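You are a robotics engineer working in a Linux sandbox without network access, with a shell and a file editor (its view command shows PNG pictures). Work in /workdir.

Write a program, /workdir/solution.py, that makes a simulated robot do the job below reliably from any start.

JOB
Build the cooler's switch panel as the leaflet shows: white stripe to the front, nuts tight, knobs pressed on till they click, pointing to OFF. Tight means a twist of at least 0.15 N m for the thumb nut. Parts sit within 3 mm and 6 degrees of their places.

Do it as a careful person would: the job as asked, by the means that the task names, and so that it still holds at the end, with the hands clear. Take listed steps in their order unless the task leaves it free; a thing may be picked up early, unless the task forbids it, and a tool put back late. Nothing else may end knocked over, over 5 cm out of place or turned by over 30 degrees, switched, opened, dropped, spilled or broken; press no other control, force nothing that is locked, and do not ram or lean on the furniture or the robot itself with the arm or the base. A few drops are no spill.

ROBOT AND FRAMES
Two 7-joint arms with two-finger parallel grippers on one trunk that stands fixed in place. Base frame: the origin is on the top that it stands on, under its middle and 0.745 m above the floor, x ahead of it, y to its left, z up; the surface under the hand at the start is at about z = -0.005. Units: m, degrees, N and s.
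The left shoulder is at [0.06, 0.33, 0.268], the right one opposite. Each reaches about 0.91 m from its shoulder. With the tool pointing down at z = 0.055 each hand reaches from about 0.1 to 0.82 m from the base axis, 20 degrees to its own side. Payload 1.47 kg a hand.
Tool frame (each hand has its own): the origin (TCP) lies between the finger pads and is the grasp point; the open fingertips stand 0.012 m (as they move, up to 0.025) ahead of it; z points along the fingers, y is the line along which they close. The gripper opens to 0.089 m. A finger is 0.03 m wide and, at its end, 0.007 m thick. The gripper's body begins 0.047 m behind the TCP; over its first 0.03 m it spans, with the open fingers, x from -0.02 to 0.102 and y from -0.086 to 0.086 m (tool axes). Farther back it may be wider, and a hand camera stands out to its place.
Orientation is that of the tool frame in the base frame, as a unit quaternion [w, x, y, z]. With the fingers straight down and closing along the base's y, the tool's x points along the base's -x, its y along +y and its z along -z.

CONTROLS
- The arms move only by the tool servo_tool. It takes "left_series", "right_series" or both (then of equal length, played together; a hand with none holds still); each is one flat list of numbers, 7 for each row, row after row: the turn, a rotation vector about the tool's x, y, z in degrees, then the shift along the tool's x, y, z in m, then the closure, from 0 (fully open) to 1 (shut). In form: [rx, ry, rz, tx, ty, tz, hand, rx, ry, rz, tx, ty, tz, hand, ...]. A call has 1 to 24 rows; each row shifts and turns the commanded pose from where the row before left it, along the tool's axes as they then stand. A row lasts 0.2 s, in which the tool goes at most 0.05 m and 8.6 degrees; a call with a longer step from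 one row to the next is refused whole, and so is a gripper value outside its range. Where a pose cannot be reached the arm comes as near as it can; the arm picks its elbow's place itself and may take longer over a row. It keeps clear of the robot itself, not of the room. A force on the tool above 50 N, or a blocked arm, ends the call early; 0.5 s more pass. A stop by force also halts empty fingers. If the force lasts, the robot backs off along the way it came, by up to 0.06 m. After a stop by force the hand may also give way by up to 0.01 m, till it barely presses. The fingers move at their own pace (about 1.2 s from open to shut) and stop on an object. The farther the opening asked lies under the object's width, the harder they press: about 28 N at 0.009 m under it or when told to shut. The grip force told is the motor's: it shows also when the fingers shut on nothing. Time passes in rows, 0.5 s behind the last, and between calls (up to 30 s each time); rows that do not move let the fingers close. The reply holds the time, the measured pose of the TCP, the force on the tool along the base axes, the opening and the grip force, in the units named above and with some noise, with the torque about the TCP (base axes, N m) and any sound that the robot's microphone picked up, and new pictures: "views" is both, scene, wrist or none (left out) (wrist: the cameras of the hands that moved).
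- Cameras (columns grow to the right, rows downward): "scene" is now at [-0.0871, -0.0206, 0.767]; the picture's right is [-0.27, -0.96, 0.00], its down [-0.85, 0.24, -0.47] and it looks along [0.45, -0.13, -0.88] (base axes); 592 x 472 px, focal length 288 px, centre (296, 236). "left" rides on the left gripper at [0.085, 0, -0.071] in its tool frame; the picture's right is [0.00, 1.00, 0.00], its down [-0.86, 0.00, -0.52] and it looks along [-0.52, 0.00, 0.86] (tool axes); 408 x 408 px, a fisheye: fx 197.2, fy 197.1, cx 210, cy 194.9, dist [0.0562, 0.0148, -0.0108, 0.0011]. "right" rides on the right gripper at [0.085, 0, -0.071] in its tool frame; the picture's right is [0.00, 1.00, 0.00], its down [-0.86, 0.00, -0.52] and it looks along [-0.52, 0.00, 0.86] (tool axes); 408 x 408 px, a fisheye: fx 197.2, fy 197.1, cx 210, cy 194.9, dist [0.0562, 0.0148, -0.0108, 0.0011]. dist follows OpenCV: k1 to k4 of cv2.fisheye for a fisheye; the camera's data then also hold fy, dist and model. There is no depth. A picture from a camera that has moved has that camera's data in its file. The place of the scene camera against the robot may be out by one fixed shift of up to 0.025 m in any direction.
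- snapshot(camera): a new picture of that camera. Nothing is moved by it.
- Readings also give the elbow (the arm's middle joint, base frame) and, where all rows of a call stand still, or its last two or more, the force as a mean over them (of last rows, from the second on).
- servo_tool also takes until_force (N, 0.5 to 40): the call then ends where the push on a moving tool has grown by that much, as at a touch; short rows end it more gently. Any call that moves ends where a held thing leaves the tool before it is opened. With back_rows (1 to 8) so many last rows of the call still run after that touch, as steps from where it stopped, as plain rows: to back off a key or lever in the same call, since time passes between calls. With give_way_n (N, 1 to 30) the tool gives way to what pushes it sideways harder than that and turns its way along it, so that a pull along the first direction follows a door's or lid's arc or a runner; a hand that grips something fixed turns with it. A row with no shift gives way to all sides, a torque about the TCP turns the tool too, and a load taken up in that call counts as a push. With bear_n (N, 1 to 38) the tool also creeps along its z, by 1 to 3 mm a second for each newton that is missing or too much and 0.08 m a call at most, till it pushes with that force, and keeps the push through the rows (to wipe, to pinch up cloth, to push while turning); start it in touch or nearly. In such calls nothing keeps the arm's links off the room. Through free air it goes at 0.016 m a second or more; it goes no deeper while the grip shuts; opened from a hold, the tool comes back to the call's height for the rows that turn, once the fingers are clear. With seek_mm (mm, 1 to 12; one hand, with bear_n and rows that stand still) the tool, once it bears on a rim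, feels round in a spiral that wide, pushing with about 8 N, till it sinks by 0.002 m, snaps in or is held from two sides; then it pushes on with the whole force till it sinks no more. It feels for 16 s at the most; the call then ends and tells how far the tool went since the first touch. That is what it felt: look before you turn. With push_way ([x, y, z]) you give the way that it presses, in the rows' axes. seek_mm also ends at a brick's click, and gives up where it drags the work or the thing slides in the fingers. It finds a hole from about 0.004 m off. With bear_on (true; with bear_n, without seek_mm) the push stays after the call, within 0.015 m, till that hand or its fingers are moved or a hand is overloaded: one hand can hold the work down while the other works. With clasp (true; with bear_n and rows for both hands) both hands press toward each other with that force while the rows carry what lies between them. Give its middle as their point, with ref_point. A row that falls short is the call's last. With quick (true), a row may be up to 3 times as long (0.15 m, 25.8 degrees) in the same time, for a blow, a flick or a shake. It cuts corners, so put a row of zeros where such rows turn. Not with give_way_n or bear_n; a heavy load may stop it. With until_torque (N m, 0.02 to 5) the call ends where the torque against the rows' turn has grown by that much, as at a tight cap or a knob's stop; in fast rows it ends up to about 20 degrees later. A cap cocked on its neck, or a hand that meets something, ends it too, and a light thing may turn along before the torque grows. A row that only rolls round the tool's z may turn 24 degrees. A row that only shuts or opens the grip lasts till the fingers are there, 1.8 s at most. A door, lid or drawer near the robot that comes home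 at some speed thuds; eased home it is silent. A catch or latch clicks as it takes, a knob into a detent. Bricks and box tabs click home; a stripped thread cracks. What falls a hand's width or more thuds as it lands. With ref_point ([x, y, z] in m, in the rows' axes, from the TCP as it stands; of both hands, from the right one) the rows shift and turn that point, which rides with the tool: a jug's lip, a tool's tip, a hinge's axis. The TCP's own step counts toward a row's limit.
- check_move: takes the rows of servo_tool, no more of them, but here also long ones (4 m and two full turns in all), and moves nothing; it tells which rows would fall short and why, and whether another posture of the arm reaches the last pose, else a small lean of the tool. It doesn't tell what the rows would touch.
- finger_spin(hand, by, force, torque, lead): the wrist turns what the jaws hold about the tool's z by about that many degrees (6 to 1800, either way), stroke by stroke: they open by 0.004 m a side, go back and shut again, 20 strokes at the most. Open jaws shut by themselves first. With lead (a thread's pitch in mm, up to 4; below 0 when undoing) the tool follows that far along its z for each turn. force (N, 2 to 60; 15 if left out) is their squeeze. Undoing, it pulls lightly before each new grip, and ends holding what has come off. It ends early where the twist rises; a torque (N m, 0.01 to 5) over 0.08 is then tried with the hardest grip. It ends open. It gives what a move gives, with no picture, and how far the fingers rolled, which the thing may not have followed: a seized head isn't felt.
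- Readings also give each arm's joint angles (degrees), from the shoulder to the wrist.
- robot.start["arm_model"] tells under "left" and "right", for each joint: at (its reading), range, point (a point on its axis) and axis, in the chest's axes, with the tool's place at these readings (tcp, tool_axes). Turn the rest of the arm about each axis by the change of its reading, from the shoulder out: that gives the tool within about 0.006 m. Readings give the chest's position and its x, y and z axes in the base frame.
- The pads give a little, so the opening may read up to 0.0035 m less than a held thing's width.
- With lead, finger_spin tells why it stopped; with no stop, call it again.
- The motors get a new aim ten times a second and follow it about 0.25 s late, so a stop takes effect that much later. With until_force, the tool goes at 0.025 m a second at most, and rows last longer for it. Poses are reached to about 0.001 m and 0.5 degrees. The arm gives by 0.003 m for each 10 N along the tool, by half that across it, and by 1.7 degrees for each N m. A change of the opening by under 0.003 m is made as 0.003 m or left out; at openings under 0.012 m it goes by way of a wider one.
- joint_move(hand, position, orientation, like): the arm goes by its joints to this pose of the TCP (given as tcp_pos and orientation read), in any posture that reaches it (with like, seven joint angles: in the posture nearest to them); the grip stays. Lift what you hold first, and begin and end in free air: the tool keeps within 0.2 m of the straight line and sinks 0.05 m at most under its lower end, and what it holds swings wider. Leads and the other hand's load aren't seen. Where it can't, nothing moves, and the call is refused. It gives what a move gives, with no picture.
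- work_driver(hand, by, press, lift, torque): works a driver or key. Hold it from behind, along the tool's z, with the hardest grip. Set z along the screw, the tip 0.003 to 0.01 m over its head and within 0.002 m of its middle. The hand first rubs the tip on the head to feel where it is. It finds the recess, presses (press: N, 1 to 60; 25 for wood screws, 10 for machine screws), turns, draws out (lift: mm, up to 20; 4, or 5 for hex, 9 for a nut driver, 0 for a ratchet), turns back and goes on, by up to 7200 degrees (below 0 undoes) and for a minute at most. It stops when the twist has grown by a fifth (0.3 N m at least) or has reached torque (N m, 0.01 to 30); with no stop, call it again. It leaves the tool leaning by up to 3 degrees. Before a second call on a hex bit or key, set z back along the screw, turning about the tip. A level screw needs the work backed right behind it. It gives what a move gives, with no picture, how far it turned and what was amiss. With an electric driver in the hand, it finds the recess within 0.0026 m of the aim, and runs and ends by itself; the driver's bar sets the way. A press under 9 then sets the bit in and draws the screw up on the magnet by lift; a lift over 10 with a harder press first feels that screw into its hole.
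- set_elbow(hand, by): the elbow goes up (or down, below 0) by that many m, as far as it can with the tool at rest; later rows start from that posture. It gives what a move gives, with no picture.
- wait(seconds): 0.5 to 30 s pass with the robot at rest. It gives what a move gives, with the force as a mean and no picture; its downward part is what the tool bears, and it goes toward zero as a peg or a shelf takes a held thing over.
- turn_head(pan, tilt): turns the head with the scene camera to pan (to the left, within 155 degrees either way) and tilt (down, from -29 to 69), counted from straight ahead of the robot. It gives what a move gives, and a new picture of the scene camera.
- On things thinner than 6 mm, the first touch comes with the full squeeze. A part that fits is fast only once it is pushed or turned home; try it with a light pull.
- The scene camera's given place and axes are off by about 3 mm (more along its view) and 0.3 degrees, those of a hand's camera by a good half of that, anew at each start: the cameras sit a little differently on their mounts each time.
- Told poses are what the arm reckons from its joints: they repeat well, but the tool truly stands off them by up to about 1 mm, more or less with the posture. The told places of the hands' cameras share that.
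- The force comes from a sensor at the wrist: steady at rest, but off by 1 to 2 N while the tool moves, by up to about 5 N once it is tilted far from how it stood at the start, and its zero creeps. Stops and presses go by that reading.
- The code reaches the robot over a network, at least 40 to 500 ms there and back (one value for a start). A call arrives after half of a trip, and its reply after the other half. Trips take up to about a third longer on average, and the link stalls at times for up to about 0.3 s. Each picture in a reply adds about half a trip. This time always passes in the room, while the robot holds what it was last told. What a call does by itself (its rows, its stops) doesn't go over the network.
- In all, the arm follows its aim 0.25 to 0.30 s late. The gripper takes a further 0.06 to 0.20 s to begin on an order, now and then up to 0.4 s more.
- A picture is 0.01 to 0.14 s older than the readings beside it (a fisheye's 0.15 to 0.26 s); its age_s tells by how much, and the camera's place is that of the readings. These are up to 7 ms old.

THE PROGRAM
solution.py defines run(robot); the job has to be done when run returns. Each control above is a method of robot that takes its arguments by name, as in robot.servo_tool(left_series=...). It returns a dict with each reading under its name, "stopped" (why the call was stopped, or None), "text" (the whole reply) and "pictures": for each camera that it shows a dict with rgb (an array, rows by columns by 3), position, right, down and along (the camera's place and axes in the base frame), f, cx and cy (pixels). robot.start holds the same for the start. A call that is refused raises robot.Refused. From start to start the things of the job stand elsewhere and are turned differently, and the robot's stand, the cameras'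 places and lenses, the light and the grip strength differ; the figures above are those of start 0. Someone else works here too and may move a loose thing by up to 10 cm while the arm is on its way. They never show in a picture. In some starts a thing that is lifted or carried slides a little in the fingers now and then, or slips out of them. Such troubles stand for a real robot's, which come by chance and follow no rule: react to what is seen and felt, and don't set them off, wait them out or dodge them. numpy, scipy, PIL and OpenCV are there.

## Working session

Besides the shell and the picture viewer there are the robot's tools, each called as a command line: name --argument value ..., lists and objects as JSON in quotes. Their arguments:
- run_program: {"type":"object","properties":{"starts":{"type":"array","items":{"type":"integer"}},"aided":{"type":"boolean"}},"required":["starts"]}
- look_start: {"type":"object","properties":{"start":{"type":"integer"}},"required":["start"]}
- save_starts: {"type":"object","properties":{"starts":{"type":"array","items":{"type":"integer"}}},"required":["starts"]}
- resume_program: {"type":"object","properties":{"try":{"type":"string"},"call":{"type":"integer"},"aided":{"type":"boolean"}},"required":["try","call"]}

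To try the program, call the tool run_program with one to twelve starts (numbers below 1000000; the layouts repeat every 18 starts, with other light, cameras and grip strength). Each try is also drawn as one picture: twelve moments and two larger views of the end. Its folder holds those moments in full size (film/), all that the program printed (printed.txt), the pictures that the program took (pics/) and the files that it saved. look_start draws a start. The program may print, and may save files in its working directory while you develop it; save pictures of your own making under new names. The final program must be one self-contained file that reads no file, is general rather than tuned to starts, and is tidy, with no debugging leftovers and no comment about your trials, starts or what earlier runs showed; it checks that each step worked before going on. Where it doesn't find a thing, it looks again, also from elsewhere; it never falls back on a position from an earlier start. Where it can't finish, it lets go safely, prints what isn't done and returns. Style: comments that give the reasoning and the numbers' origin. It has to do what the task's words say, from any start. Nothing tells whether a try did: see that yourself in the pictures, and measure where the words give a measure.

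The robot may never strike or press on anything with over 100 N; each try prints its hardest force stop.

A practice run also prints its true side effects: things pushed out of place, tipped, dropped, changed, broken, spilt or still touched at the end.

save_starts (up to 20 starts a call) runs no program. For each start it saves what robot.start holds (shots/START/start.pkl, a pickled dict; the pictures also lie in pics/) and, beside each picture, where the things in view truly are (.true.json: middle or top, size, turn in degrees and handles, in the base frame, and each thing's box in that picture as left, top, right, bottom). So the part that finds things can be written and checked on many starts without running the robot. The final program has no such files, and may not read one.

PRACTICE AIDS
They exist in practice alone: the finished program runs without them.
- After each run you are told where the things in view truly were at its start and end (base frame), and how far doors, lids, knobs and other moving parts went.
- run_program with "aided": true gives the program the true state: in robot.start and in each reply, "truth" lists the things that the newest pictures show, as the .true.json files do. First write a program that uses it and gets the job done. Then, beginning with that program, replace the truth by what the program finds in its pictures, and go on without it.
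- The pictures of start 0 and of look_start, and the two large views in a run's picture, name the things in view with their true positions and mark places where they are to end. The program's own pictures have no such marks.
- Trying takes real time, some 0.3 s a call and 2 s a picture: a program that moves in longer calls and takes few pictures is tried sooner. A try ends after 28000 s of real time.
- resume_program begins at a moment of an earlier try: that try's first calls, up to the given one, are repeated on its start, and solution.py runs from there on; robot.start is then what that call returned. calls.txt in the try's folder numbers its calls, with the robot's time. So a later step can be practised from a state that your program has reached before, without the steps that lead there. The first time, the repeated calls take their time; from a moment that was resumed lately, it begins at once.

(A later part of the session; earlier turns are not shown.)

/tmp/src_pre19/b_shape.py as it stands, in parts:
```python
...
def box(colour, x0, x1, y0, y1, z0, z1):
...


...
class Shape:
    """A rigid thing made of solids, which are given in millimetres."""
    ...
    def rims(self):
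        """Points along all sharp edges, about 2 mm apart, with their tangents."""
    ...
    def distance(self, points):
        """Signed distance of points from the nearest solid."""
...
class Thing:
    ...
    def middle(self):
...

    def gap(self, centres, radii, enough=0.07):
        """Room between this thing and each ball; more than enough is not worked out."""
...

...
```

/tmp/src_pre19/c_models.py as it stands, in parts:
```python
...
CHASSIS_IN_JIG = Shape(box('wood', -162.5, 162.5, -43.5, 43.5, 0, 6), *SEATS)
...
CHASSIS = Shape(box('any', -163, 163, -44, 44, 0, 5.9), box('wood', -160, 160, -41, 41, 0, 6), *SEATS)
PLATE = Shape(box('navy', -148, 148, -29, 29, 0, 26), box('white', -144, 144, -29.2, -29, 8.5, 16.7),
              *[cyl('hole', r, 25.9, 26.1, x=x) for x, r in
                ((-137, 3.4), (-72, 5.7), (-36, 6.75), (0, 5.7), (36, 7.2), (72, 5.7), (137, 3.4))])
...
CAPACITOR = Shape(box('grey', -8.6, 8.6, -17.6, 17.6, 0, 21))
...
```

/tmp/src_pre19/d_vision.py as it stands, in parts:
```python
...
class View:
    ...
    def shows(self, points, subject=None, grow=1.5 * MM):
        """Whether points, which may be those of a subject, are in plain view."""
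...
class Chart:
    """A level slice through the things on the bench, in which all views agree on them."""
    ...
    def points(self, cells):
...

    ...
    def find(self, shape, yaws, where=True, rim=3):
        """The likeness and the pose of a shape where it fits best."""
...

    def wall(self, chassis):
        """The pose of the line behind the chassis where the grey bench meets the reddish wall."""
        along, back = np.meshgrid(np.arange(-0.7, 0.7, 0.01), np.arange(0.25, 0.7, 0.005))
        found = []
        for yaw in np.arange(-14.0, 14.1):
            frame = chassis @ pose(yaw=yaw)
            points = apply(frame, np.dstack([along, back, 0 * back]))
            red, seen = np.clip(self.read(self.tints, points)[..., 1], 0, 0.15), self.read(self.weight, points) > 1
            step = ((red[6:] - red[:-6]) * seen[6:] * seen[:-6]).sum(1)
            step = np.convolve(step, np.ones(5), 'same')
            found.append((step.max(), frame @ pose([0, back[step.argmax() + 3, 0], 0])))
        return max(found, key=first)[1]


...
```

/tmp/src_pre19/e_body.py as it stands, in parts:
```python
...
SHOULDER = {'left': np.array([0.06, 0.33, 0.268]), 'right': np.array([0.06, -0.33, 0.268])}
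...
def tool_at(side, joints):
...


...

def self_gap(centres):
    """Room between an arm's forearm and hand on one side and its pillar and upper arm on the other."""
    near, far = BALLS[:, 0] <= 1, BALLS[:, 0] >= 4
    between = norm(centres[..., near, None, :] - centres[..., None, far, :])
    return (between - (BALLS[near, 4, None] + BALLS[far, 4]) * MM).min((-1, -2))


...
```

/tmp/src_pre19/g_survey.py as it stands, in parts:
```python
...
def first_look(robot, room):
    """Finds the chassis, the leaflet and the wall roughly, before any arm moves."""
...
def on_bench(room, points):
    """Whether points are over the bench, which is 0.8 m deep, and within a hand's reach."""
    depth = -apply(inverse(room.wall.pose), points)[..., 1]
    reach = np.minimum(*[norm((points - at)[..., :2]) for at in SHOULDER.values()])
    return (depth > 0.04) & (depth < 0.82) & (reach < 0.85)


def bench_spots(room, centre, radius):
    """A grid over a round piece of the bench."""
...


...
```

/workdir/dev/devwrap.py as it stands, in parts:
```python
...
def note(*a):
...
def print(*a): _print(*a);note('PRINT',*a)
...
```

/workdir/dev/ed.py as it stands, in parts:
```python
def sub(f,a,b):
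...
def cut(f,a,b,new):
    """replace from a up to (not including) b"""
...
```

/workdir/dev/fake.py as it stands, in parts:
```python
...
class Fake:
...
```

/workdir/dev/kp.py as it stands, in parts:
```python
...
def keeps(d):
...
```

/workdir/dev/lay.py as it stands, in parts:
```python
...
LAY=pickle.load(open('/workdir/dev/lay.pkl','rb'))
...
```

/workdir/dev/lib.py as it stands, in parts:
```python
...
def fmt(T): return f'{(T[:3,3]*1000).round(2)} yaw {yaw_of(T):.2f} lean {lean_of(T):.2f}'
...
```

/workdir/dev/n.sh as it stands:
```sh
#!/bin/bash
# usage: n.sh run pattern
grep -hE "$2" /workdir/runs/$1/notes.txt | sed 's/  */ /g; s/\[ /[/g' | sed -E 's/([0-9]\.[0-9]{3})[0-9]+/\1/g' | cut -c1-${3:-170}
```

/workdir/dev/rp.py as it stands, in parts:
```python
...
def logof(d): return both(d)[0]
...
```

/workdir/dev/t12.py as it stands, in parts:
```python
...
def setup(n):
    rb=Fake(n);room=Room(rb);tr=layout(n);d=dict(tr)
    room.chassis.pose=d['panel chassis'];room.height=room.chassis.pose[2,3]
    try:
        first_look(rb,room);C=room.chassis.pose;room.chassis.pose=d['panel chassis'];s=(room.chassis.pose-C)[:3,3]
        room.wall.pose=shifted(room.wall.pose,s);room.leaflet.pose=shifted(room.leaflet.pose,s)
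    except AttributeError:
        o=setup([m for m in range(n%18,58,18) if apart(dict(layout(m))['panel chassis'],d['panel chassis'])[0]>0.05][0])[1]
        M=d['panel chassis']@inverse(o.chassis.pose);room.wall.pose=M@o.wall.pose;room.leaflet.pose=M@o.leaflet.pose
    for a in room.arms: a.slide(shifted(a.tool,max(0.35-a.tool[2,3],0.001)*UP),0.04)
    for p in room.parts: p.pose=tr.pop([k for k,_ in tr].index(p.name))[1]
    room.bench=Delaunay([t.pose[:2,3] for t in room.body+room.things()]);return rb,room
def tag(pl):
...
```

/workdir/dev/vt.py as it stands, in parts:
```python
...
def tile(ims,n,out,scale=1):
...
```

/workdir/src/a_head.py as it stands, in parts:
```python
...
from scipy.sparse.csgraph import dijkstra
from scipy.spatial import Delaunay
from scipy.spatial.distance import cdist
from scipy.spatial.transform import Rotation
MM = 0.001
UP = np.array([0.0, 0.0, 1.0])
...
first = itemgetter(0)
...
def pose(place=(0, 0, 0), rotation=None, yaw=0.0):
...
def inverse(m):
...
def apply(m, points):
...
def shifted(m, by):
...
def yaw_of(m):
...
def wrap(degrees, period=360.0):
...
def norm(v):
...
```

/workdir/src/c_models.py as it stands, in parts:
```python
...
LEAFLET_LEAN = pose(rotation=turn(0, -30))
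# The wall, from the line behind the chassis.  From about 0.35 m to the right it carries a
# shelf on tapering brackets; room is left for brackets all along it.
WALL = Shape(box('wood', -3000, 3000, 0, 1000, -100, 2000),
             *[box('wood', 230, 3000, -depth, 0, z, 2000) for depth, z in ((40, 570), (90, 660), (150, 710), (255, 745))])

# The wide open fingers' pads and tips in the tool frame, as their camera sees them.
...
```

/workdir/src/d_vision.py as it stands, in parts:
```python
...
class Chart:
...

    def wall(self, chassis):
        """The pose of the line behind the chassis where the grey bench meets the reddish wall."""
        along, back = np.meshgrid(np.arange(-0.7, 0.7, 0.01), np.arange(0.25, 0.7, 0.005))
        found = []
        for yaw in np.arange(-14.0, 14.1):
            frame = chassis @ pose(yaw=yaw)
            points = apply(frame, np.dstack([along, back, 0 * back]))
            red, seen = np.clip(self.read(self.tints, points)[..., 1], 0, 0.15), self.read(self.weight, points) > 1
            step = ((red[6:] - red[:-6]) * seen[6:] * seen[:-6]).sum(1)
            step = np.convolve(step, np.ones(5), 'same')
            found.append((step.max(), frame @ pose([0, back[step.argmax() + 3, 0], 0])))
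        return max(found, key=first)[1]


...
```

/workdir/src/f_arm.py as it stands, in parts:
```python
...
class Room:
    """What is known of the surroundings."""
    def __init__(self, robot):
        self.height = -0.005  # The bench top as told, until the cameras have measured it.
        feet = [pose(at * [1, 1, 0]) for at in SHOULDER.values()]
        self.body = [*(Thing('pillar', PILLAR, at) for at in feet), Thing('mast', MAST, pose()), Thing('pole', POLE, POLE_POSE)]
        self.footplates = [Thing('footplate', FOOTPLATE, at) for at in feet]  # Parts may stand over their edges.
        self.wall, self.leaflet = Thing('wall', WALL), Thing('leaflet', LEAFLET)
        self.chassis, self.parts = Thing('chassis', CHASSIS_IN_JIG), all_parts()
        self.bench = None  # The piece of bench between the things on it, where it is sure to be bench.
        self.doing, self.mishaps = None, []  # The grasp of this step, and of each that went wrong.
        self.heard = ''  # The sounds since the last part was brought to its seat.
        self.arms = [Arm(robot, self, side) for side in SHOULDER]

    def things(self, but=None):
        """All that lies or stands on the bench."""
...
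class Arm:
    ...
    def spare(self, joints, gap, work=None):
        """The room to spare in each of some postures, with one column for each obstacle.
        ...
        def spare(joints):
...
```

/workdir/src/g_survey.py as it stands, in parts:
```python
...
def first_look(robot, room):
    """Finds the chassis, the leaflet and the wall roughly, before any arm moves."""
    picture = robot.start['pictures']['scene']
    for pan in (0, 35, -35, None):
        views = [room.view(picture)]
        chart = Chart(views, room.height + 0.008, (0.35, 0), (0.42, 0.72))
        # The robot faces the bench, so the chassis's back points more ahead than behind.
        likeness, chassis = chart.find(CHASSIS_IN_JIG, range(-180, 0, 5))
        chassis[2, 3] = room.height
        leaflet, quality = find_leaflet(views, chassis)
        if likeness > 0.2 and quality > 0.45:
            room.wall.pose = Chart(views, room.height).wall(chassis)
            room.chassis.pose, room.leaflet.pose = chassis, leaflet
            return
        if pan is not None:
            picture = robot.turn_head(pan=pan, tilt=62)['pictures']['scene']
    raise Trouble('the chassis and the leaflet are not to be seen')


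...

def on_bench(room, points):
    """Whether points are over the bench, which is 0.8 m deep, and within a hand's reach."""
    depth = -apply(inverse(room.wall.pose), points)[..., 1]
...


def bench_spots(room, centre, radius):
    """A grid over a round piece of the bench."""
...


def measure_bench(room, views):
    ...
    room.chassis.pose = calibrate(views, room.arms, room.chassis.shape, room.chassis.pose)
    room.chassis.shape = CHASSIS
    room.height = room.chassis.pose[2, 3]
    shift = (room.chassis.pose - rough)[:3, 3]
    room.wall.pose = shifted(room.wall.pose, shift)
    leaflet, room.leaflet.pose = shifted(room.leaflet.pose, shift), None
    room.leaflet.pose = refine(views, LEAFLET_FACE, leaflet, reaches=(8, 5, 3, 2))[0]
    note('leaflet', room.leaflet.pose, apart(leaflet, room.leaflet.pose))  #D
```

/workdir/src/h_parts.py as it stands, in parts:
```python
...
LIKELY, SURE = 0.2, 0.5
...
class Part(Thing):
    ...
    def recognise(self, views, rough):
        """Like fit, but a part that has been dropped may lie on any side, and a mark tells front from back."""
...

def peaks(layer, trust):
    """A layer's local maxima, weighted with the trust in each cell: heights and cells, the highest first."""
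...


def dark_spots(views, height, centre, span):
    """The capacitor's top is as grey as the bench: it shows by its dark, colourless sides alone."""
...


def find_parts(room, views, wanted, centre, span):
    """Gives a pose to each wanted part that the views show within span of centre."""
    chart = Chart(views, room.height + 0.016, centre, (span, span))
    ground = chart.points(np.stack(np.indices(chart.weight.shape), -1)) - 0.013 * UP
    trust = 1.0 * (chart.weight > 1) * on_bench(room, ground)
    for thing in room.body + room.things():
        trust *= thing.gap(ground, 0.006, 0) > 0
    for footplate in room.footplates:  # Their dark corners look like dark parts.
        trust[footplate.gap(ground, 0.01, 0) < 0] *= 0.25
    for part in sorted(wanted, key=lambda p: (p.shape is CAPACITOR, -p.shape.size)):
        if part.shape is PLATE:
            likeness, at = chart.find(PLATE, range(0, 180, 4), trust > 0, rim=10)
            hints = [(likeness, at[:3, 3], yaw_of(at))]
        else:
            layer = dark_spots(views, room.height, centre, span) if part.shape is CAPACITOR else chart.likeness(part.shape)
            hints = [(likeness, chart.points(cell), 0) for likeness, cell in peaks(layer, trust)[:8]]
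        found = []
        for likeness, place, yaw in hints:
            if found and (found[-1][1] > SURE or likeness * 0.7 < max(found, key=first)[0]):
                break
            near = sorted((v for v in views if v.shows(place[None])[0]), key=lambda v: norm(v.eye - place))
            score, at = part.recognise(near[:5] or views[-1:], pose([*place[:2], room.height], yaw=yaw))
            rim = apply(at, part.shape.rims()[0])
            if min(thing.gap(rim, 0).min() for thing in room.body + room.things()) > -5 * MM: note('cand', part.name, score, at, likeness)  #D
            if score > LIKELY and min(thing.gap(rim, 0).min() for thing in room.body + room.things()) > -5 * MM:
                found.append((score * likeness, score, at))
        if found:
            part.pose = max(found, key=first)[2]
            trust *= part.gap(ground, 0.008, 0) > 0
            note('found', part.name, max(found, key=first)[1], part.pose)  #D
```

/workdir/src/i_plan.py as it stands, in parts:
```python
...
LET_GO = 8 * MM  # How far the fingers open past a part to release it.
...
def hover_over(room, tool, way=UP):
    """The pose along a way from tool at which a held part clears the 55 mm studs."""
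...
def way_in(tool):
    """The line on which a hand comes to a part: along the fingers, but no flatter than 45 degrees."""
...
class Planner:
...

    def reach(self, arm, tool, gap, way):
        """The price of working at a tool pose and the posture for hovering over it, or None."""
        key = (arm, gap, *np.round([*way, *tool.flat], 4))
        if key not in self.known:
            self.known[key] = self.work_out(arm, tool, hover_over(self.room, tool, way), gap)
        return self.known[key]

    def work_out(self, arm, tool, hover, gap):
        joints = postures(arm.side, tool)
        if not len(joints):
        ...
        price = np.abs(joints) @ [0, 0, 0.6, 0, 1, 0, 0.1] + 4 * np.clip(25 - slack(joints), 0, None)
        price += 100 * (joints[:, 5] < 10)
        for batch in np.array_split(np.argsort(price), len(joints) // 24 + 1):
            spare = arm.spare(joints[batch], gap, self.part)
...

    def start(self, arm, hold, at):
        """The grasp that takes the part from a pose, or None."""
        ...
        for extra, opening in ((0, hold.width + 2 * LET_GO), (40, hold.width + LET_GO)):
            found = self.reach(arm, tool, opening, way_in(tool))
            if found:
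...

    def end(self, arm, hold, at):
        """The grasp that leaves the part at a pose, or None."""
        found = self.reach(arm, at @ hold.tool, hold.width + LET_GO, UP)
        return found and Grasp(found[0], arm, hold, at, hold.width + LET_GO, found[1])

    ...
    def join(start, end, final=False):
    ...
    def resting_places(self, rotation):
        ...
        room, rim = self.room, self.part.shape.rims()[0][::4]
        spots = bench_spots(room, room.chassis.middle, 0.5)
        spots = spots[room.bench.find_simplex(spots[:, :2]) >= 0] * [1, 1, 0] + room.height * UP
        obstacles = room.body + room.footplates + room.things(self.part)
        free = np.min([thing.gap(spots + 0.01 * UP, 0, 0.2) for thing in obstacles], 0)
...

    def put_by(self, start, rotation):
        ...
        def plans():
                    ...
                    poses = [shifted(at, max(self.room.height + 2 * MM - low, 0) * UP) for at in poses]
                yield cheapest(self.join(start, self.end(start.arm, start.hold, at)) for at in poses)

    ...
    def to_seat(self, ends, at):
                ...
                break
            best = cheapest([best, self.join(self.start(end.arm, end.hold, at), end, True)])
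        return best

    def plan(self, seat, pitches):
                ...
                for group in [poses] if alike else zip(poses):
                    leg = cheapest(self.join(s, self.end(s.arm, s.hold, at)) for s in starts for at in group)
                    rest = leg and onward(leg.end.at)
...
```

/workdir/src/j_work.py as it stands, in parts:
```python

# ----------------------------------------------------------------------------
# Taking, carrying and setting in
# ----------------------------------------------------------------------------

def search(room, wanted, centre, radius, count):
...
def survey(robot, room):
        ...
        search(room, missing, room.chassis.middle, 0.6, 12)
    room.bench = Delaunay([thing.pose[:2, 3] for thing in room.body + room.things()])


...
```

```bash
cd /workdir/dev; python - <<'E'
from kp import *
L=logof('019_start45');print(L[621][2]['text'][-300:]);print(L[622][2]['text'][-300:]);print(len(L[622][1]['left_series'])/7)
L,K=keeps('019_start37');ims=[]
for k in K[:2]:
    c=Chart(k['views'],k['height']+0.016,(0.2,0.4),(0.45,0.45));t=c.tints
    g=t[...,0]-t[...,1]/2+t[...,2]/3;rgb=np.stack([g+t[...,1],g,g+t[...,1]/2-t[...,2]],-1)
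    ims.append(cv2.resize(np.clip((np.exp(rgb)*1.2-0.2)*115*(c.weight>1)[...,None],0,255).astype(np.uint8)[::-1,::-1],None,fx=2,fy=2))
    print(fmt(k['wall']),-apply(inverse(k['wall']),[0.069,0.541,0])[1])
tile(ims,2,'/tmp/a.png')
E
```

```text
every row is in reach
_force: 0.0
right_joint angles: [48.5, -21.8, 1.9, 74.7, 0.9, 127.2, -3.7]
right_elbow: [0.019, -0.3739, 0.56]
left joints allow a turn about the tool's z of: [0.0, -10.0]
chest position: [0.0, -0.0, 0.2681]
chest axes: [[1.0, 0.0, 0.0], [0.0, 1.0, 0.0], [0.0, 0.0, 1.0]]
head pan, tilt: [15.7, 65.3]
19.0
[892.68 284.58  -3.18] yaw -94.00 lean 0.00 0.8395638530568525
[892.68 284.58  -3.18] yaw -94.00 lean 0.00 0.8395638530568525
```

View /tmp/a.png

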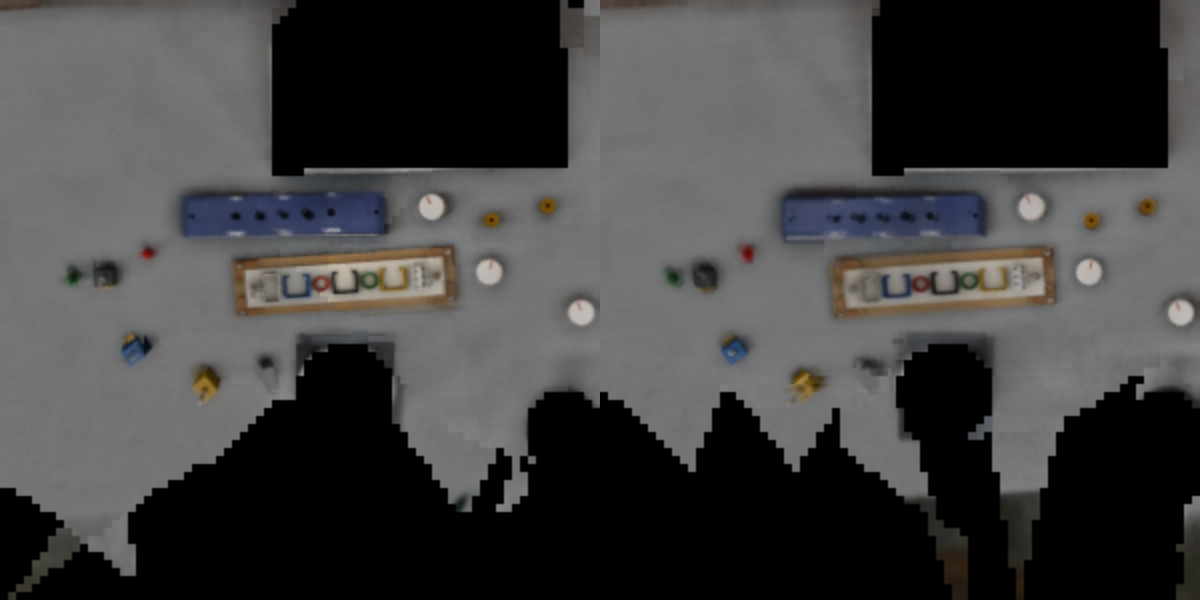

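```bash
cd /workdir/dev; cat > t42.py <<'E'
from fake import *
import lib
from multiprocessing import Pool
lib.note=lambda *a:None
def one(n):
    rb=Fake(n);room=Room(rb)
    try: first_look(rb,room)
    except Exception as e: return f'{n}:X'
    W,C,Lf=room.wall.pose,room.chassis.pose,room.leaflet.pose
    return f'{n}: c{-(inverse(W)@C)[1,3]*1000:.0f}/{wrap(yaw_of(C)-yaw_of(W)):.0f} l{-(inverse(W)@Lf)[1,3]*1000:.0f}/{wrap(yaw_of(Lf)-yaw_of(W)):.0f}'
with Pool(2) as P: R=P.map(one,range(58))
for k in range(18): print('   '.join(R[k::18]))
E
python t42.py
```

```text
0: c465/-3 l219/-2   18: c465/2 l215/-2   36: c465/2 l215/-2   54: c465/-2 l216/-1
1: c460/1 l284/-2   19: c470/1 l295/-2   37: c670/4 l487/6   55: c460/1 l287/-2
2: c460/2 l222/-2   20: c470/2 l231/-4   38: c470/-3 l226/-2   56: c465/1 l225/-2
3: c460/-1 l252/9   21: c465/-1 l250/9   39: c455/-1 l247/8   57: c465/-1 l256/8
4: c465/-2 l217/-2   22: c455/-2 l205/-2   40: c460/-2 l216/-3
5: c455/-1 l208/-1   23: c465/-1 l213/-3   41: c465/-2 l219/-2
6: c450/-3 l209/-1   24: c455/-1 l210/0   42: c455/-2 l213/-0
7: c460/-1 l241/4   25: c455/0 l233/5   43: c455/0 l234/5
8: c460/-2 l219/-2   26: c460/-2 l217/-1   44: c460/-2 l217/0
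9: c460/1 l217/1   27: c455/0 l214/-0   45: c450/0 l212/-0
10: c460/-2 l228/2   28: c455/-3 l222/1   46: c455/-3 l217/-1
11: c445/4 l226/5   29: c455/2 l237/3   47: c450/3 l230/4
12: c460/2 l218/2   30: c460/2 l218/2   48: c455/2 l215/2
13: c460/0 l255/2   31: c455/1 l250/3   49: c460/0 l257/2
14: c465/-1 l222/-3   32: c460/0 l215/-3   50: c465/-1 l221/-3
15: c460/1 l245/0   33: c460/1 l245/1   51: c435/3 l222/2
16: c460/2 l220/2   34: c460/2 l218/-0   52: c465/3 l222/1
17: c470/0 l239/0   35: c455/-1 l231/0   53: c460/-1 l232/-0
```

View /workdir/shots/37/pics/000_scene.png

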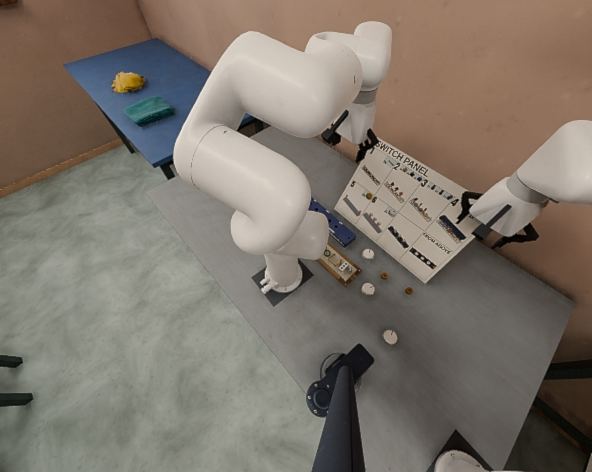

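```bash
cd /workdir/dev; python - <<'E'
from ed import *
sub('d_vision.py',"""        along, back = np.meshgrid(np.arange(-0.7, 0.7, 0.01), np.arange(0.25, 0.7, 0.005))
        found = []
        for yaw in np.arange(-14.0, 14.1):""","""        # The jig is screwed on square with the bench, a little nearer than its middle.
        along, back = np.meshgrid(np.arange(-0.7, 0.7, 0.01), np.arange(0.39, 0.52, 0.005))
        found = []
        for yaw in np.arange(-6.0, 6.1):""")
sub('g_survey.py',"(depth < 0.82)","(depth < 0.85)")
E
python t42.py | grep -E "^1:|^15:"; cd ..; dev/n.sh 019_start51 "PLAN|PRINT|move|REFUS" 150 | sed -n '/PLAN fuse/,$p' | head -30; echo; dev/n.sh 019_start42 "PLAN|PRINT|found" 150 | sed -n '/PLAN fuse/,$p' | head -8; echo;  dev/n.sh 019_start44 "PLAN|PRINT|refused" 150 | head -24
```

```text
1: c460/1 l284/-2   19: c470/1 l295/-2   37: c425/1 l248/3   55: c460/1 l287/-2
15: c460/1 l245/0   33: c460/1 l245/1   51: c435/3 l222/2
[237/274#144] PLAN fuse holder left 210.3 True <[2.8 -1.6 43.7] y150.0 l165.0> [68. 42. 51. 95. -19. 60. -88.] [71. 39. -6. 84. -0. 42. 16.]
[242/277#146] move right [0.117 -0.183 0.610] [88. -28. -7. 70. -5. 138. -114.] off 2.073
[244/278#147] move right [-0.033 -0.199 0.610] [146. -28. -7. 70. -5. 138. -115.] off 4.193
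[245/279#148] move right [-0.143 -0.199 0.580] [147. -22. 0. 75. 0. 127. -104.] off 4.7
[249/282#149] move left [0.169 -0.027 0.324] [73. -21. -0. 122. -0. 79. -88.] off 1.45
[251/283#150] move left [-0.170 -0.204 0.218] [66. 36. 57. 86. -16. 73. -88.] off 0.358
[252/284#151] move left [-0.170 -0.204 0.118] [68. 42. 51. 95. -19. 60. -88.] off 1.096
[258/289#156] move left [0.128 -0.028 0.289] [79. -22. -0. 129. -0. 73. -87.] off 1.622
[259/290#157] move left [0.152 0.106 0.580] [68. -22. 0. 75. 0. 127. -88.] off 0.6
[263/292#158] move right [-0.155 -0.219 0.205] [148. -48. 4. 159. 3. 69. -32.] off 2.544
[264/293#159] move right [-0.1 -0.123 0.175] [128. -41. 0. 160. 0. 60. -54.] off 1.916
[268/296#161] move right [-0.195 -0.098 0.193] [138. -41. 0. 167. 0. 29. 68.] off 3.2
[270/298#163] move right [-0.176 -0.138 0.243] [141. -48. 0. 157. 0. 55. 25.] off 2.9
[275/301#165] move right [-0.071 -0.148 0.201 ] [126. -53. 0. 162. 0. 71. -141.] off 0.6
[281/307#167] move right [-0.115 -0.102 0.193] [128. -35. 0. 154. 0. 61. -49.] off 2.337
[283/309#169] move right [-0.170 -0.198 0.222] [144. -43. 5. 153. 4. 69. -31.] off 2.635
[286/311#170] move right [-0.103 -0.151 0.210] [132. -48. 0. 158. 0. 70. 87.] off 4.253
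[292/315#172] move right [-0.114 -0.131 0.193] [131. -58. 0. 170. 0. 53. -142.] off 0.269
[296/318#174] move right [-0.171 -0.086 0.222] [134. -38. 0. 156. 0. 48. 0.] off 2.53
[298/320#176] move right [-0.197 -0.201 0.145] [153. -31. 0. 159. 0. 51. 7.] off 3.6
[301/322#177] move right [-0.122 -0.137 0.211] [133. -42. 0. 155. 0. 67. 128.] off 1.051
[304/324#179] move right [-0.285 -0.110 0.154] [148. -6. 0. 136. 0. 49. 81.] off 3.5
[307/327#181] move right [-0.156 -0.191 0.140] [147. -38. 0. 165. 0. 53. 80.] off 5.1
[308/328#182] move right [-0.039 -0.156 0.17 ] [120. -59. 0. 169. 0. 69. 58.] off 2.972
[310/329#183] move right [0.176 -0.158 0.224 ] [74. -60. -14. 160. -12. 79. 81.] off 1.897
[311/330#184] move right [0.121 -0.063 0.194 ] [77. -39. 0. 156. 0. 63. 89.] off 2.172
[317/337#186] move right [0.329 -0.356 0.251] [-6. -69. 0. 168. 0. 55. -19.] off 0.5
[320/339#188] move right [0.221 -0.045 0.247] [60. -51. 0. 162. 0. 43. -16.] off 0.6
[324/342#190] move right [0.325 -0.520 0.247] [-36. -51. 0. 162. 0. 43. 59.] off 0.7
[327/345#192] move right [0.224 -0.119 0.252] [52. -43. 0. 149. 0. 74. 123.] off 3.068

[194/240#119] PLAN fuse holder left 123.3 True <[0. 0. 40.6] y30.0 l180.0> [-19. 28. -2. 98. 1. 54. 8.] [23. -26. 0. 162. 0. 44. 64.]
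[233/279#148] PRINT Trying again: the fuse holder is not seen to sit in its place.
[421/452#237] found fuse holder 0.381 <[-137.4 325.1 -4.8] y0.0 l0.0>
[421/453#237] PLAN fuse holder right 153.2 True <[0. 0. 40.6] y120.0 l180.0> [95. 53. 22. 60. -19. 71. -5.] [62. 33. 2. 90. -1. 57. 24.]
[429/460#239] PRINT Trying again: the right arm has no clear way.
[429/461#239] PLAN fuse holder right 188.4 True <[0. 0. 40.6] y60.0 l180.0> [95. 53. 22. 60. -19. 71. 55.] [62. 33. 2. 90. -1. 57. 24.]
[434/466#241] PRINT Trying again: the right arm has no clear way.
[434/467#241] PLAN fuse holder right 220.8 True <[0. 0. 40.6] y180.0 l180.0> [95. 53. 22. 60. -19. 71. -65.] [62. 33. 2. 90. -1. 57. 24.]

[46/116#26] PLAN yellow switch left 55.39 True <[0. 0. 35.1] y0.0 l180.0> [13. -12. -2. 151. -1. 41. -3.] [48. -4. 6. 142. 1. 41. -30.]
[108/167#58] PLAN black switch left 392 True <[0. 0. 35.1] y-0.0 l180.0> [22. -40. -47. 163. 144. -53. -0.] [43. -15. 4. 154. 2. 41. -37.]
[130/182#71] refused left [21.5 -39.8 -46.6 163.2 144. -52.5 -1.9] [32.349 -27.421 -21.131 158.575 72.856 -5.717 -19.45 ]
[132/185#72] refused left [27.3 -33.9 -34.4 160.7 108.7 -29.2 -11.3] [37.774 -21.232 -8.397 156.262 37.284 17.673 -28.225 ]
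[132/185#72] refused left [27.3 -33.9 -34.4 160.7 108.7 -29.2 -11.3] [39.224 -19.757 -5.347 155.637 28.459 23.498 -30.575 ]
[132/186#72] refused left [27.3 -33.9 -34.4 160.7 108.7 -29.2 -11.3] [31.275 -29.185 -24.715 159.012 81.953 -11.633 -17.725 ]
[132/186#72] PRINT Trying again: the left arm refuses the move.
[132/186#72] refused left [27.3 -33.9 -34.4 160.7 108.7 -29.2 -11.3] [40.123 -26.725 -26.614 156.558 81.412 -11.634 -6.225 ]
[132/187#72] refused left [27.3 -33.9 -34.4 160.7 108.7 -29.2 -11.3] [52.946 -19.550 -18.829 152.416 54.125 5.930 -1.15 ]
[132/188#72] refused left [27.3 -33.9 -34.4 160.7 108.7 -29.2 -11.3] [18.264 -7.503 -0. 135.089 -0. 52.413 9. ]
[135/190#73] refused left [28.5 -37.2 -34.4 155.1 118.7 -34.9 -23. ] [52.946 -19.550 -18.829 152.416 54.125 5.930 -1.15 ]
[135/190#73] PRINT Trying again: the left arm refuses the move.
[137/192#74] refused left [28.5 -37.2 -34.4 155.2 118.6 -34.8 -22.9] [56.700 -15.231 -15.505 142.540 59.010 4.297 -15.45 ]
[137/193#74] refused left [28.5 -37.2 -34.4 155.2 118.6 -34.8 -22.9] [42.600 -26.215 -24.952 148.870 88.805 -15.251 -19.175 ]
[139/195#75] refused left [29.7 -39.6 -34.1 150.3 124.4 -40.3 -30. ] [56.700 -15.231 -15.505 142.540 59.010 4.297 -15.45 ]
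[142/199#76] refused left [41.8 -27.5 -23.5 144.8 94.9 -18.5 -26. ] [71.101 -4.847 -5.983 134.986 30.666 22.471 -13.5 ]
[142/199#76] PRINT Trying again: the left arm refuses the move.
[142/199#76] refused left [41.8 -27.5 -23.5 144.8 94.9 -18.5 -26. ] [70.350 -11.312 -9.453 144.871 23.163 26.127 -44.75 ]
[142/200#76] refused left [41.8 -27.5 -23.5 144.8 94.9 -18.5 -26. ] [60.833 -16.708 -14.135 144.847 47.075 11.251 -38.5 ]
[161/217#89] PLAN black switch right 88.67 True <[0. 0. 35.1] y-180.0 l180.0> [85. -21. -14. 159. -8. 42. 24.] [64. 10. -3. 126. 1. 44. -36.]
[208/261#122] PLAN blue switch left 139.4 True <[0. 0. 35.1] y-0.0 l180.0> [-24. -21. 14. 159. 7. 42. 28.] [40. -28. -1. 164. -1. 44. -44.]
[258/306#156] PLAN fuse holder right 66.66 True <[0. 0. 40.6] y90.0 l180.0> [81. 8. 0. 128. -0. 44. -9.] [66. 5. -7. 132. 1. 43. -39.]
[310/350#192] PRINT Trying again: the fuse holder is not seen to sit in its place.
[470/484#276] PRINT Stopped, because the fuse holder is not to be found. Not done: fuse holder, pilot lamp, capacitor, face plate, thumb nut, thumb nu
```

```bash
cd /workdir/dev; ./n.sh 019_start51 "cand fuse|found fuse" 110 | head -14; python - <<'E'
from kp import *
from lay import LAY
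P=np.array([T[:2,3] for l in LAY.values() for n,T in l if 'panel' not in n]);print(np.percentile(P,[0,2,10,90,98,100],axis=0).T)
ims=[]
for n in (51,42,44,9):
    L,K=keeps(f'019_start{n}');ks=[k for k in K if k['tag']=='search'];C=[k for k in K if k['tag']=='seat'][0]['at']
    V=sum((k['views'] for k in ks),[])[:40]
    for v in V: v.told=inverse(pose(C[:3,3]*[1,1,0],C[:3,:3]))@v.told;v.screens=[];v.centres=v.centres[:0];v.radii=v.radii[:0];v.neighbours=[]
    c=Chart(V,ks[0]['height'],(0,0),(0.96,0.54));t=c.tints
    g=t[...,0]-t[...,1]/2+t[...,2]/3;rgb=np.stack([g+t[...,1],g,g+t[...,1]/2-t[...,2]],-1)
    im=np.ascontiguousarray(np.clip((np.exp(rgb)*1.2-0.2)*115*(c.weight>1)[...,None],0,255).astype(np.uint8).transpose(1,0,2)[::-1])
    for y in (-0.3,-0.4,0.46): im[int(180-y/0.003),::6]=(255,0,255)
    ims.append(im)
tile(ims,2,'/tmp/a.png')
E
```

```text
[50/104#26] cand fuse holder 0.031 <[259.1 -781.2 -1.6] y0.0 l0.0> 0.337
[50/104#26] cand fuse holder 0.034 <[-13.3 -412.3 -1.6] y0.0 l0.0> 0.330
[50/104#26] cand fuse holder 0 <[-137.5 235. -1.6] y0.0 l0.0> 0.329
[50/105#26] cand fuse holder 0.142 <[658.7 -952.6 -1.6] y0.0 l0.0> 0.310
[50/105#26] cand fuse holder 0.016 <[696.1 -348.7 -1.6] y0.0 l0.0> 0.305
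[50/105#26] cand fuse holder 0.021 <[70.9 9.5 -1.6] y0.0 l0.0> 0.302
[50/105#26] cand fuse holder 0.010 <[704.2 -342.7 -1.6] y0.0 l0.0> 0.282
[50/106#26] cand fuse holder 0.142 <[658.7 -952.6 -1.6] y0.0 l0.0> 0.271
[111/158#51] cand fuse holder 0.54 <[-191.3 -192.5 -1.6] y0.0 l0.0> 0.498
[111/158#51] found fuse holder 0.54 <[-191.3 -192.5 -1.6] y0.0 l0.0>
[276/304#166] cand fuse holder 0.046 <[-18.9 -281.2 -1.6] y0.0 l0.0> 0.080
[312/332#185] cand fuse holder 0.045 <[-274.6 149.4 -1.6] y0.0 l0.0> 0.338
[312/332#185] cand fuse holder 0.040 <[39.1 -43.3 -1.6] y0.0 l0.0> 0.302
[312/333#185] cand fuse holder 0.065 <[-301. 127.2 -1.6] y0.0 l0.0> 0.240
[[-0.5097 -0.4497 -0.3551  0.331   0.4134  1.2406]
 [-0.1875 -0.1414 -0.1108  0.1499  0.2031  0.2937]]
```

View /tmp/a.png

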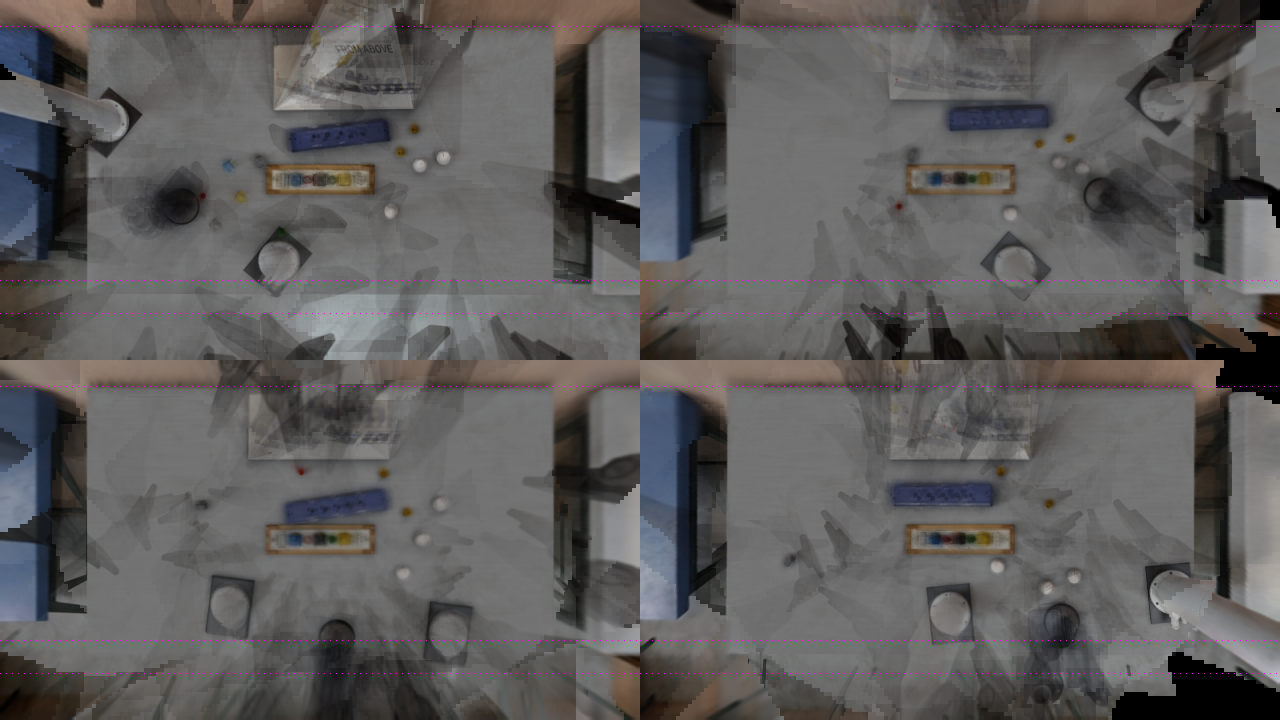

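```bash
cd /workdir/dev; python - <<'E'
from ed import *
cut('d_vision.py','''
    def wall(self, chassis):''','''

# ----------------------------------------------------------------------------
# Measuring''','')
sub('c_models.py','''# The wall, from the line behind the chassis.  From about 0.35 m to the right it carries a
# shelf on tapering brackets; room is left for brackets all along it.
WALL = Shape(box('wood', -3000, 3000, 0, 1000, -100, 2000),
             *[box('wood', 230, 3000, -depth, 0, z, 2000) for depth, z in ((40, 570), (90, 660), (150, 710), (255, 745))])
''','''# The jig is screwed to the bench, so the bench and the wall behind it are given in the jig's frame.
# From about 0.35 m to the right the wall carries a shelf on tapering brackets.
BENCH = Shape(box('bench', -700, 700, -340, 460, -1000, 1000))
WALL = Shape(box('wood', -3000, 3000, 460, 1500, -100, 2000),
             *[box('wood', 230, 3000, y, 460, z, 2000) for y, z in ((420, 570), (370, 660), (310, 710), (205, 745))])
''')
sub('f_arm.py',"        self.bench = None  # The piece of bench between the things on it, where it is sure to be bench.\n","")
sub('a_head.py',"from scipy.spatial import Delaunay\n","")
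sub('j_work.py',"    room.bench = Delaunay([thing.pose[:2, 3] for thing in room.body + room.things()])\n","")
sub('i_plan.py',"""        spots = bench_spots(room, room.chassis.middle, 0.5)
        spots = spots[room.bench.find_simplex(spots[:, :2]) >= 0] * [1, 1, 0] + room.height * UP
""","""        spots = bench_spots(room, room.chassis.middle, 0.5)
        spots = spots[on_bench(room, spots, 0.16)] * [1, 1, 0] + room.height * UP
""")
cut('g_survey.py','def on_bench','def bench_spots','''def on_bench(room, points, margin=0.015):
    """Whether points are over the bench, by a margin, and within a hand's reach."""
    reach = np.minimum(*[norm((points - at)[..., :2]) for at in SHOULDER.values()])
    return (BENCH.distance(apply(inverse(room.chassis.pose), points)) < -margin) & (reach < 0.85)


''')
sub('g_survey.py',"""        likeness, chassis = chart.find(CHASSIS_IN_JIG, range(-180, 0, 5))
""","""        yaw = yaw_of(chart.find(CHASSIS_IN_JIG, range(-180, 0, 5))[1])
        likeness, chassis = chart.find(CHASSIS_IN_JIG, yaw + np.arange(-3, 4))
""")
sub('g_survey.py',"""            room.wall.pose = Chart(views, room.height).wall(chassis)
            room.chassis.pose, room.leaflet.pose = chassis, leaflet
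""","""            room.chassis.pose, room.wall.pose, room.leaflet.pose = chassis, chassis, leaflet
""")
sub('g_survey.py','"""Finds the chassis, the leaflet and the wall roughly, before any arm moves."""','"""Finds the chassis and the leaflet roughly, before any arm moves."""')
sub('g_survey.py',"""    room.chassis.shape = CHASSIS
    room.height = room.chassis.pose[2, 3]
    shift = (room.chassis.pose - rough)[:3, 3]
    room.wall.pose = shifted(room.wall.pose, shift)
    leaflet, room.leaflet.pose = shifted(room.leaflet.pose, shift), None
""","""    room.chassis.shape, room.wall.pose, room.height = CHASSIS, room.chassis.pose, room.chassis.pose[2, 3]
    leaflet, room.leaflet.pose = shifted(room.leaflet.pose, (room.chassis.pose - rough)[:3, 3]), None
""")
cut('h_parts.py','def peaks','def dark_spots','''def peaks(layer, where):
    """The cells of a layer's local maxima, the highest first."""
    cells = np.argwhere((layer == cv2.dilate(layer, np.ones((5, 5)))) & (layer > 0.15) & where)
    return sorted(map(tuple, cells), key=lambda cell: -layer[cell])


''')
cut('h_parts.py','def find_parts',None,'''def find_parts(room, views, wanted, centre, span):
    """Gives a pose to each wanted part that the views show within span of centre."""
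    chart = Chart(views, room.height + 0.016, centre, (span, span))
    ground = chart.points(np.stack(np.indices(chart.weight.shape), -1)) - 0.013 * UP
    free = (chart.weight > 1) & on_bench(room, ground)
    for thing in room.body + room.things():
        free &= thing.gap(ground, 0.006, 0) > 0
    # The footplates' dark corners look like dark parts, and must not crowd out the other hints.
    dark = np.any([footplate.gap(ground, 0.01, 0) < 0 for footplate in room.footplates], 0)
    for part in sorted(wanted, key=lambda p: (p.shape is CAPACITOR, -p.shape.size)):
        if part.shape is PLATE:
            likeness, at = chart.find(PLATE, range(0, 180, 4), free, rim=10)
            hints = [(likeness, at[:3, 3], yaw_of(at))]
        else:
            layer = dark_spots(views, room.height, centre, span) if part.shape is CAPACITOR else chart.likeness(part.shape)
            hints = [(layer[c], chart.points(c), 0) for c in peaks(layer, free & ~dark)[:6] + peaks(layer, free & dark)[:4]]
        found = []
        for likeness, place, yaw in hints:
            near = sorted((v for v in views if v.shows(place[None])[0]), key=lambda v: norm(v.eye - place))
            score, at = part.recognise(near[:5] or views[-1:], pose([*place[:2], room.height], yaw=yaw))
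            rim = apply(at, part.shape.rims()[0])
            if min(thing.gap(rim, 0).min() for thing in room.body + room.things()) > -5 * MM: note('cand', part.name, score, at, likeness)  #D
            if score > LIKELY and min(thing.gap(rim, 0).min() for thing in room.body + room.things()) > -5 * MM:
                found.append((score * likeness, at))
                if score > SURE:
                    break
        if found:
            part.pose = max(found, key=first)[1]
            free &= part.gap(ground, 0.008, 0) > 0
            note('found', part.name, max(found, key=first)[0], part.pose)  #D
''')
sub('./t12.py',"    room.bench=Delaunay([t.pose[:2,3] for t in room.body+room.things()]);return","    room.wall.pose=room.chassis.pose;return")
E
python - <<'E'
from t12 import *
rb,room=setup(44);a=room.arms[0]
for q in ([22,-40,-47,163,144,-53,0],[27.3,-33.9,-34.4,160.7,108.7,-29.2,-11.3],[31.275,-29.185,-24.715,159.012,81.953,-11.633,-17.725],[37.774,-21.232,-8.397,156.262,37.284,17.673,-28.225],[43,-15,4,154,2,41,-37],[41.8,-27.5,-23.5,144.8,94.9,-18.5,-26.],[60.833,-16.708,-14.135,144.847,47.075,11.251,-38.5]):
    T=tool_at('left',np.array(q));print(q,fmt(T),a.spare(np.array([q]),0.026)[0,-7:].round(3))
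E
./n.sh 019_start44 "PLAN|PRINT|move|refused" 150 | sed -n '/PLAN black switch left/,/PLAN black switch right/p' | tail -8
```

```text
[22, -40, -47, 163, 144, -53, 0] [162.65 444.44 111.75] yaw 173.67 lean 179.77 [0.038 0.506 0.289 0.123 0.134 0.49  0.024]
[27.3, -33.9, -34.4, 160.7, 108.7, -29.2, -11.3] [358.13 493.77 163.31] yaw 116.93 lean 143.85 [0.06  0.512 0.298 0.128 0.071 0.494 0.06 ]
[31.275, -29.185, -24.715, 159.012, 81.953, -11.633, -17.725] [473.33 378.35 217.43] yaw 71.85 lean 131.54 [0.063 0.515 0.303 0.13  0.079 0.496 0.066]
[37.774, -21.232, -8.397, 156.262, 37.284, 17.673, -28.225] [421.49 115.1  187.15] yaw -19.63 lean 146.69 [0.067 0.415 0.309 0.131 0.127 0.4   0.074]
[43, -15, 4, 154, 2, 41, -37] [287.8   85.71 109.96] yaw -82.35 lean 179.72 [0.069 0.28  0.155 0.099 0.106 0.266 0.079]
[41.8, -27.5, -23.5, 144.8, 94.9, -18.5, -26.0] [523.39 326.68 312.4 ] yaw 73.52 lean 122.50 [0.064 0.523 0.315 0.145 0.08  0.493 0.1  ]
[60.833, -16.708, -14.135, 144.847, 47.075, 11.251, -38.5] [410.81 -21.75 263.15] yaw -33.07 lean 134.76 [0.069 0.312 0.303 0.135 0.072 0.294 0.1  ]
[142/199#76] PRINT Trying again: the left arm refuses the move.
[142/199#76] REFUSAL joint_move it found no way there; nothing moved
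[142/199#76] refused left [41.8 -27.5 -23.5 144.8 94.9 -18.5 -26. ] [70.350 -11.312 -9.453 144.871 23.163 26.127 -44.75 ]
[142/200#76] REFUSAL joint_move it found no way there; nothing moved
[142/200#76] refused left [41.8 -27.5 -23.5 144.8 94.9 -18.5 -26. ] [60.833 -16.708 -14.135 144.847 47.075 11.251 -38.5 ]
[144/201#77] move left [0.517 0.135 0.313] [51. -22. -19. 145. 71. -4. -32.] off 0.687
[147/205#78] move left [0.157 -0.038 0.110] [80. -6. -5. 145. -1. 41. -51.] off 7.368
[161/217#89] PLAN black switch right 88.67 True <[0. 0. 35.1] y-180.0 l180.0> [85. -21. -14. 159. -8. 42. 24.] [64. 10. -3. 126. 1. 44. -36.]
```

```bash
cd /workdir/dev; python - <<'E'
from ed import *
sub('i_plan.py','''    def reach(self, arm, tool, gap, way):
        """The price of working at a tool pose and the posture for hovering over it, or None."""
        key = (arm, gap, *np.round([*way, *tool.flat], 4))
        if key not in self.known:
            self.known[key] = self.work_out(arm, tool, hover_over(self.room, tool, way), gap)
        return self.known[key]

    def work_out(self, arm, tool, hover, gap):
''','''    def reach(self, arm, tool, gap, way, mate):
        """The price of working at a tool pose and the posture for hovering over it, or None.

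        mate is the grasp at the other end of the carry, if that is known.
        """
        wrist = mate and flipped(mate.joints)
        key = (arm, gap, wrist, *np.round([*way, *tool.flat], 4))
        if key not in self.known:
            self.known[key] = self.work_out(arm, tool, hover_over(self.room, tool, way), gap, wrist)
        return self.known[key]

    def work_out(self, arm, tool, hover, gap, wrist):
''')
sub('i_plan.py',"""        price += 100 * (joints[:, 5] < 10)
""","""        # Flipping the wrist during a carry would swing the part sideways by 45 degrees or more.
        price += 100 * flipped(joints) if wrist is None else 600 * (flipped(joints) != wrist)
""")
sub('i_plan.py',"def start(self, arm, hold, at):","def start(self, arm, hold, at, mate=None):")
sub('i_plan.py',"opening, way_in(tool))","opening, way_in(tool), mate)")
sub('i_plan.py',"def end(self, arm, hold, at):","def end(self, arm, hold, at, mate=None):")
sub('i_plan.py',"hold.width + LET_GO, UP)","hold.width + LET_GO, UP, mate)")
sub('i_plan.py',"self.end(start.arm, start.hold, at))","self.end(start.arm, start.hold, at, start))")
sub('i_plan.py',"self.start(end.arm, end.hold, at)","self.start(end.arm, end.hold, at, end)")
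sub('i_plan.py',"self.end(s.arm, s.hold, at)","self.end(s.arm, s.hold, at, s)")
sub('e_body.py','''def self_gap(''','''def flipped(joints):
    """Whether the wrist is turned over, which brings the hand 0.15 m nearer to its pillar."""
    return joints[..., 5] < 0


def self_gap(''')
E
time python t12.py
```

```text
0 14s m39 . . . . . . . . . . . .
54 14s m37 . . . . . cap:L293p-15>L62 . . . poi:R159p-15 . .
1 13s m42 yel:L300p15 > blu:L247p15 fus:L278p15 pil:L282p15 cap:L436p27 fac:R192p-27 . . poi:R149p-15 . .
55 16s m37 . . blu:R221p15 . . cap:R340p15>L51 . . . . . poi:L177p-15
2 12s m31 . bla:L249p15 . . . . . . . . . .
3 13s m39 . . . . . . . . . . . .
4 14s m34 . . . . . . . . . . . .
22 15s m34 . . . . . . . . . . . poi:L150p-15
5 13s m34 . . . . . . . . . . . .
6 14s m34 . . . . . . . . . . . poi:L202p15
24 17s m38 . . . fus:R196p15 . . . . . poi:L208p15 poi:L161p-15 poi:R233p15
7 39s m57 . bla:R818p37>L376p15!1L411p27!1R445p27 . . pil:R251p15 . . . . . . .
8 27s m59 yel:L199p15 bla:R420p15>L159p15 . fus:L418p27(4s) . . . . thu:R538fF poi:R324p15(5s)>L47 poi:R295p27 poi:R283p27
9 14s m35 yel:L252p15 bla:L196p15 blu:L202p15 fus:R217p-27 pil:R172p-15 cap:L228p15 fac:R112p-15 . . . poi:R171p15 .
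44 16s m32 . bla:L390p27 . . . . . . . . . .
10 12s m29 . . . fus:L212p-15 . . . . . poi:R131p-15 . .
27 19s m39 . . blu:R156p-15 . . . . . . . . poi:L337p15(5s)>R40
11 13s m36 yel:L163p-15 . . . pil:R196p15 . . . . . . .
29 16s m41 . . blu:R164p15 fus:R197p-15 . cap:R162p15 . . . . . .
12 16s m35 . . . . . . . . . . . poi:L146p-15
30 13s m31 . . . . . . . . . . . poi:L279p15
31 16s m37 . . blu:R239p15 . . . . . . . . poi:L178p-15
13 27s m36 yel:L158p-15 . . . pil:L179p15 . fac:L143p-15 . . poi:R361p15(6s)>L46 poi:R255p27 poi:R219p15
14 14s m34 . . . . . cap:L176p15 . . . . . .
15 15s m29 . bla:R174p15 . . pil:R179p-15 . . . . . . .
51 19s m36 yel:L151p-15 . . fus:L418p15>L85 pil:L408p15>L80 . . . . . . .
16 16s m31 . . . . . . . . . poi:R139p-15 . .
34 14s m35 . . . fus:L218p15 . . . . . . . .
17 17s m44 yel:L173p-15 . . . . . . . . poi:R316p15(5s)>L57 poi:R277p27 poi:R260p15
35 14s m31 . . . . . . . . . . . .
real	4m39.929s
user	9m2.914s
sys	0m1.064s
```

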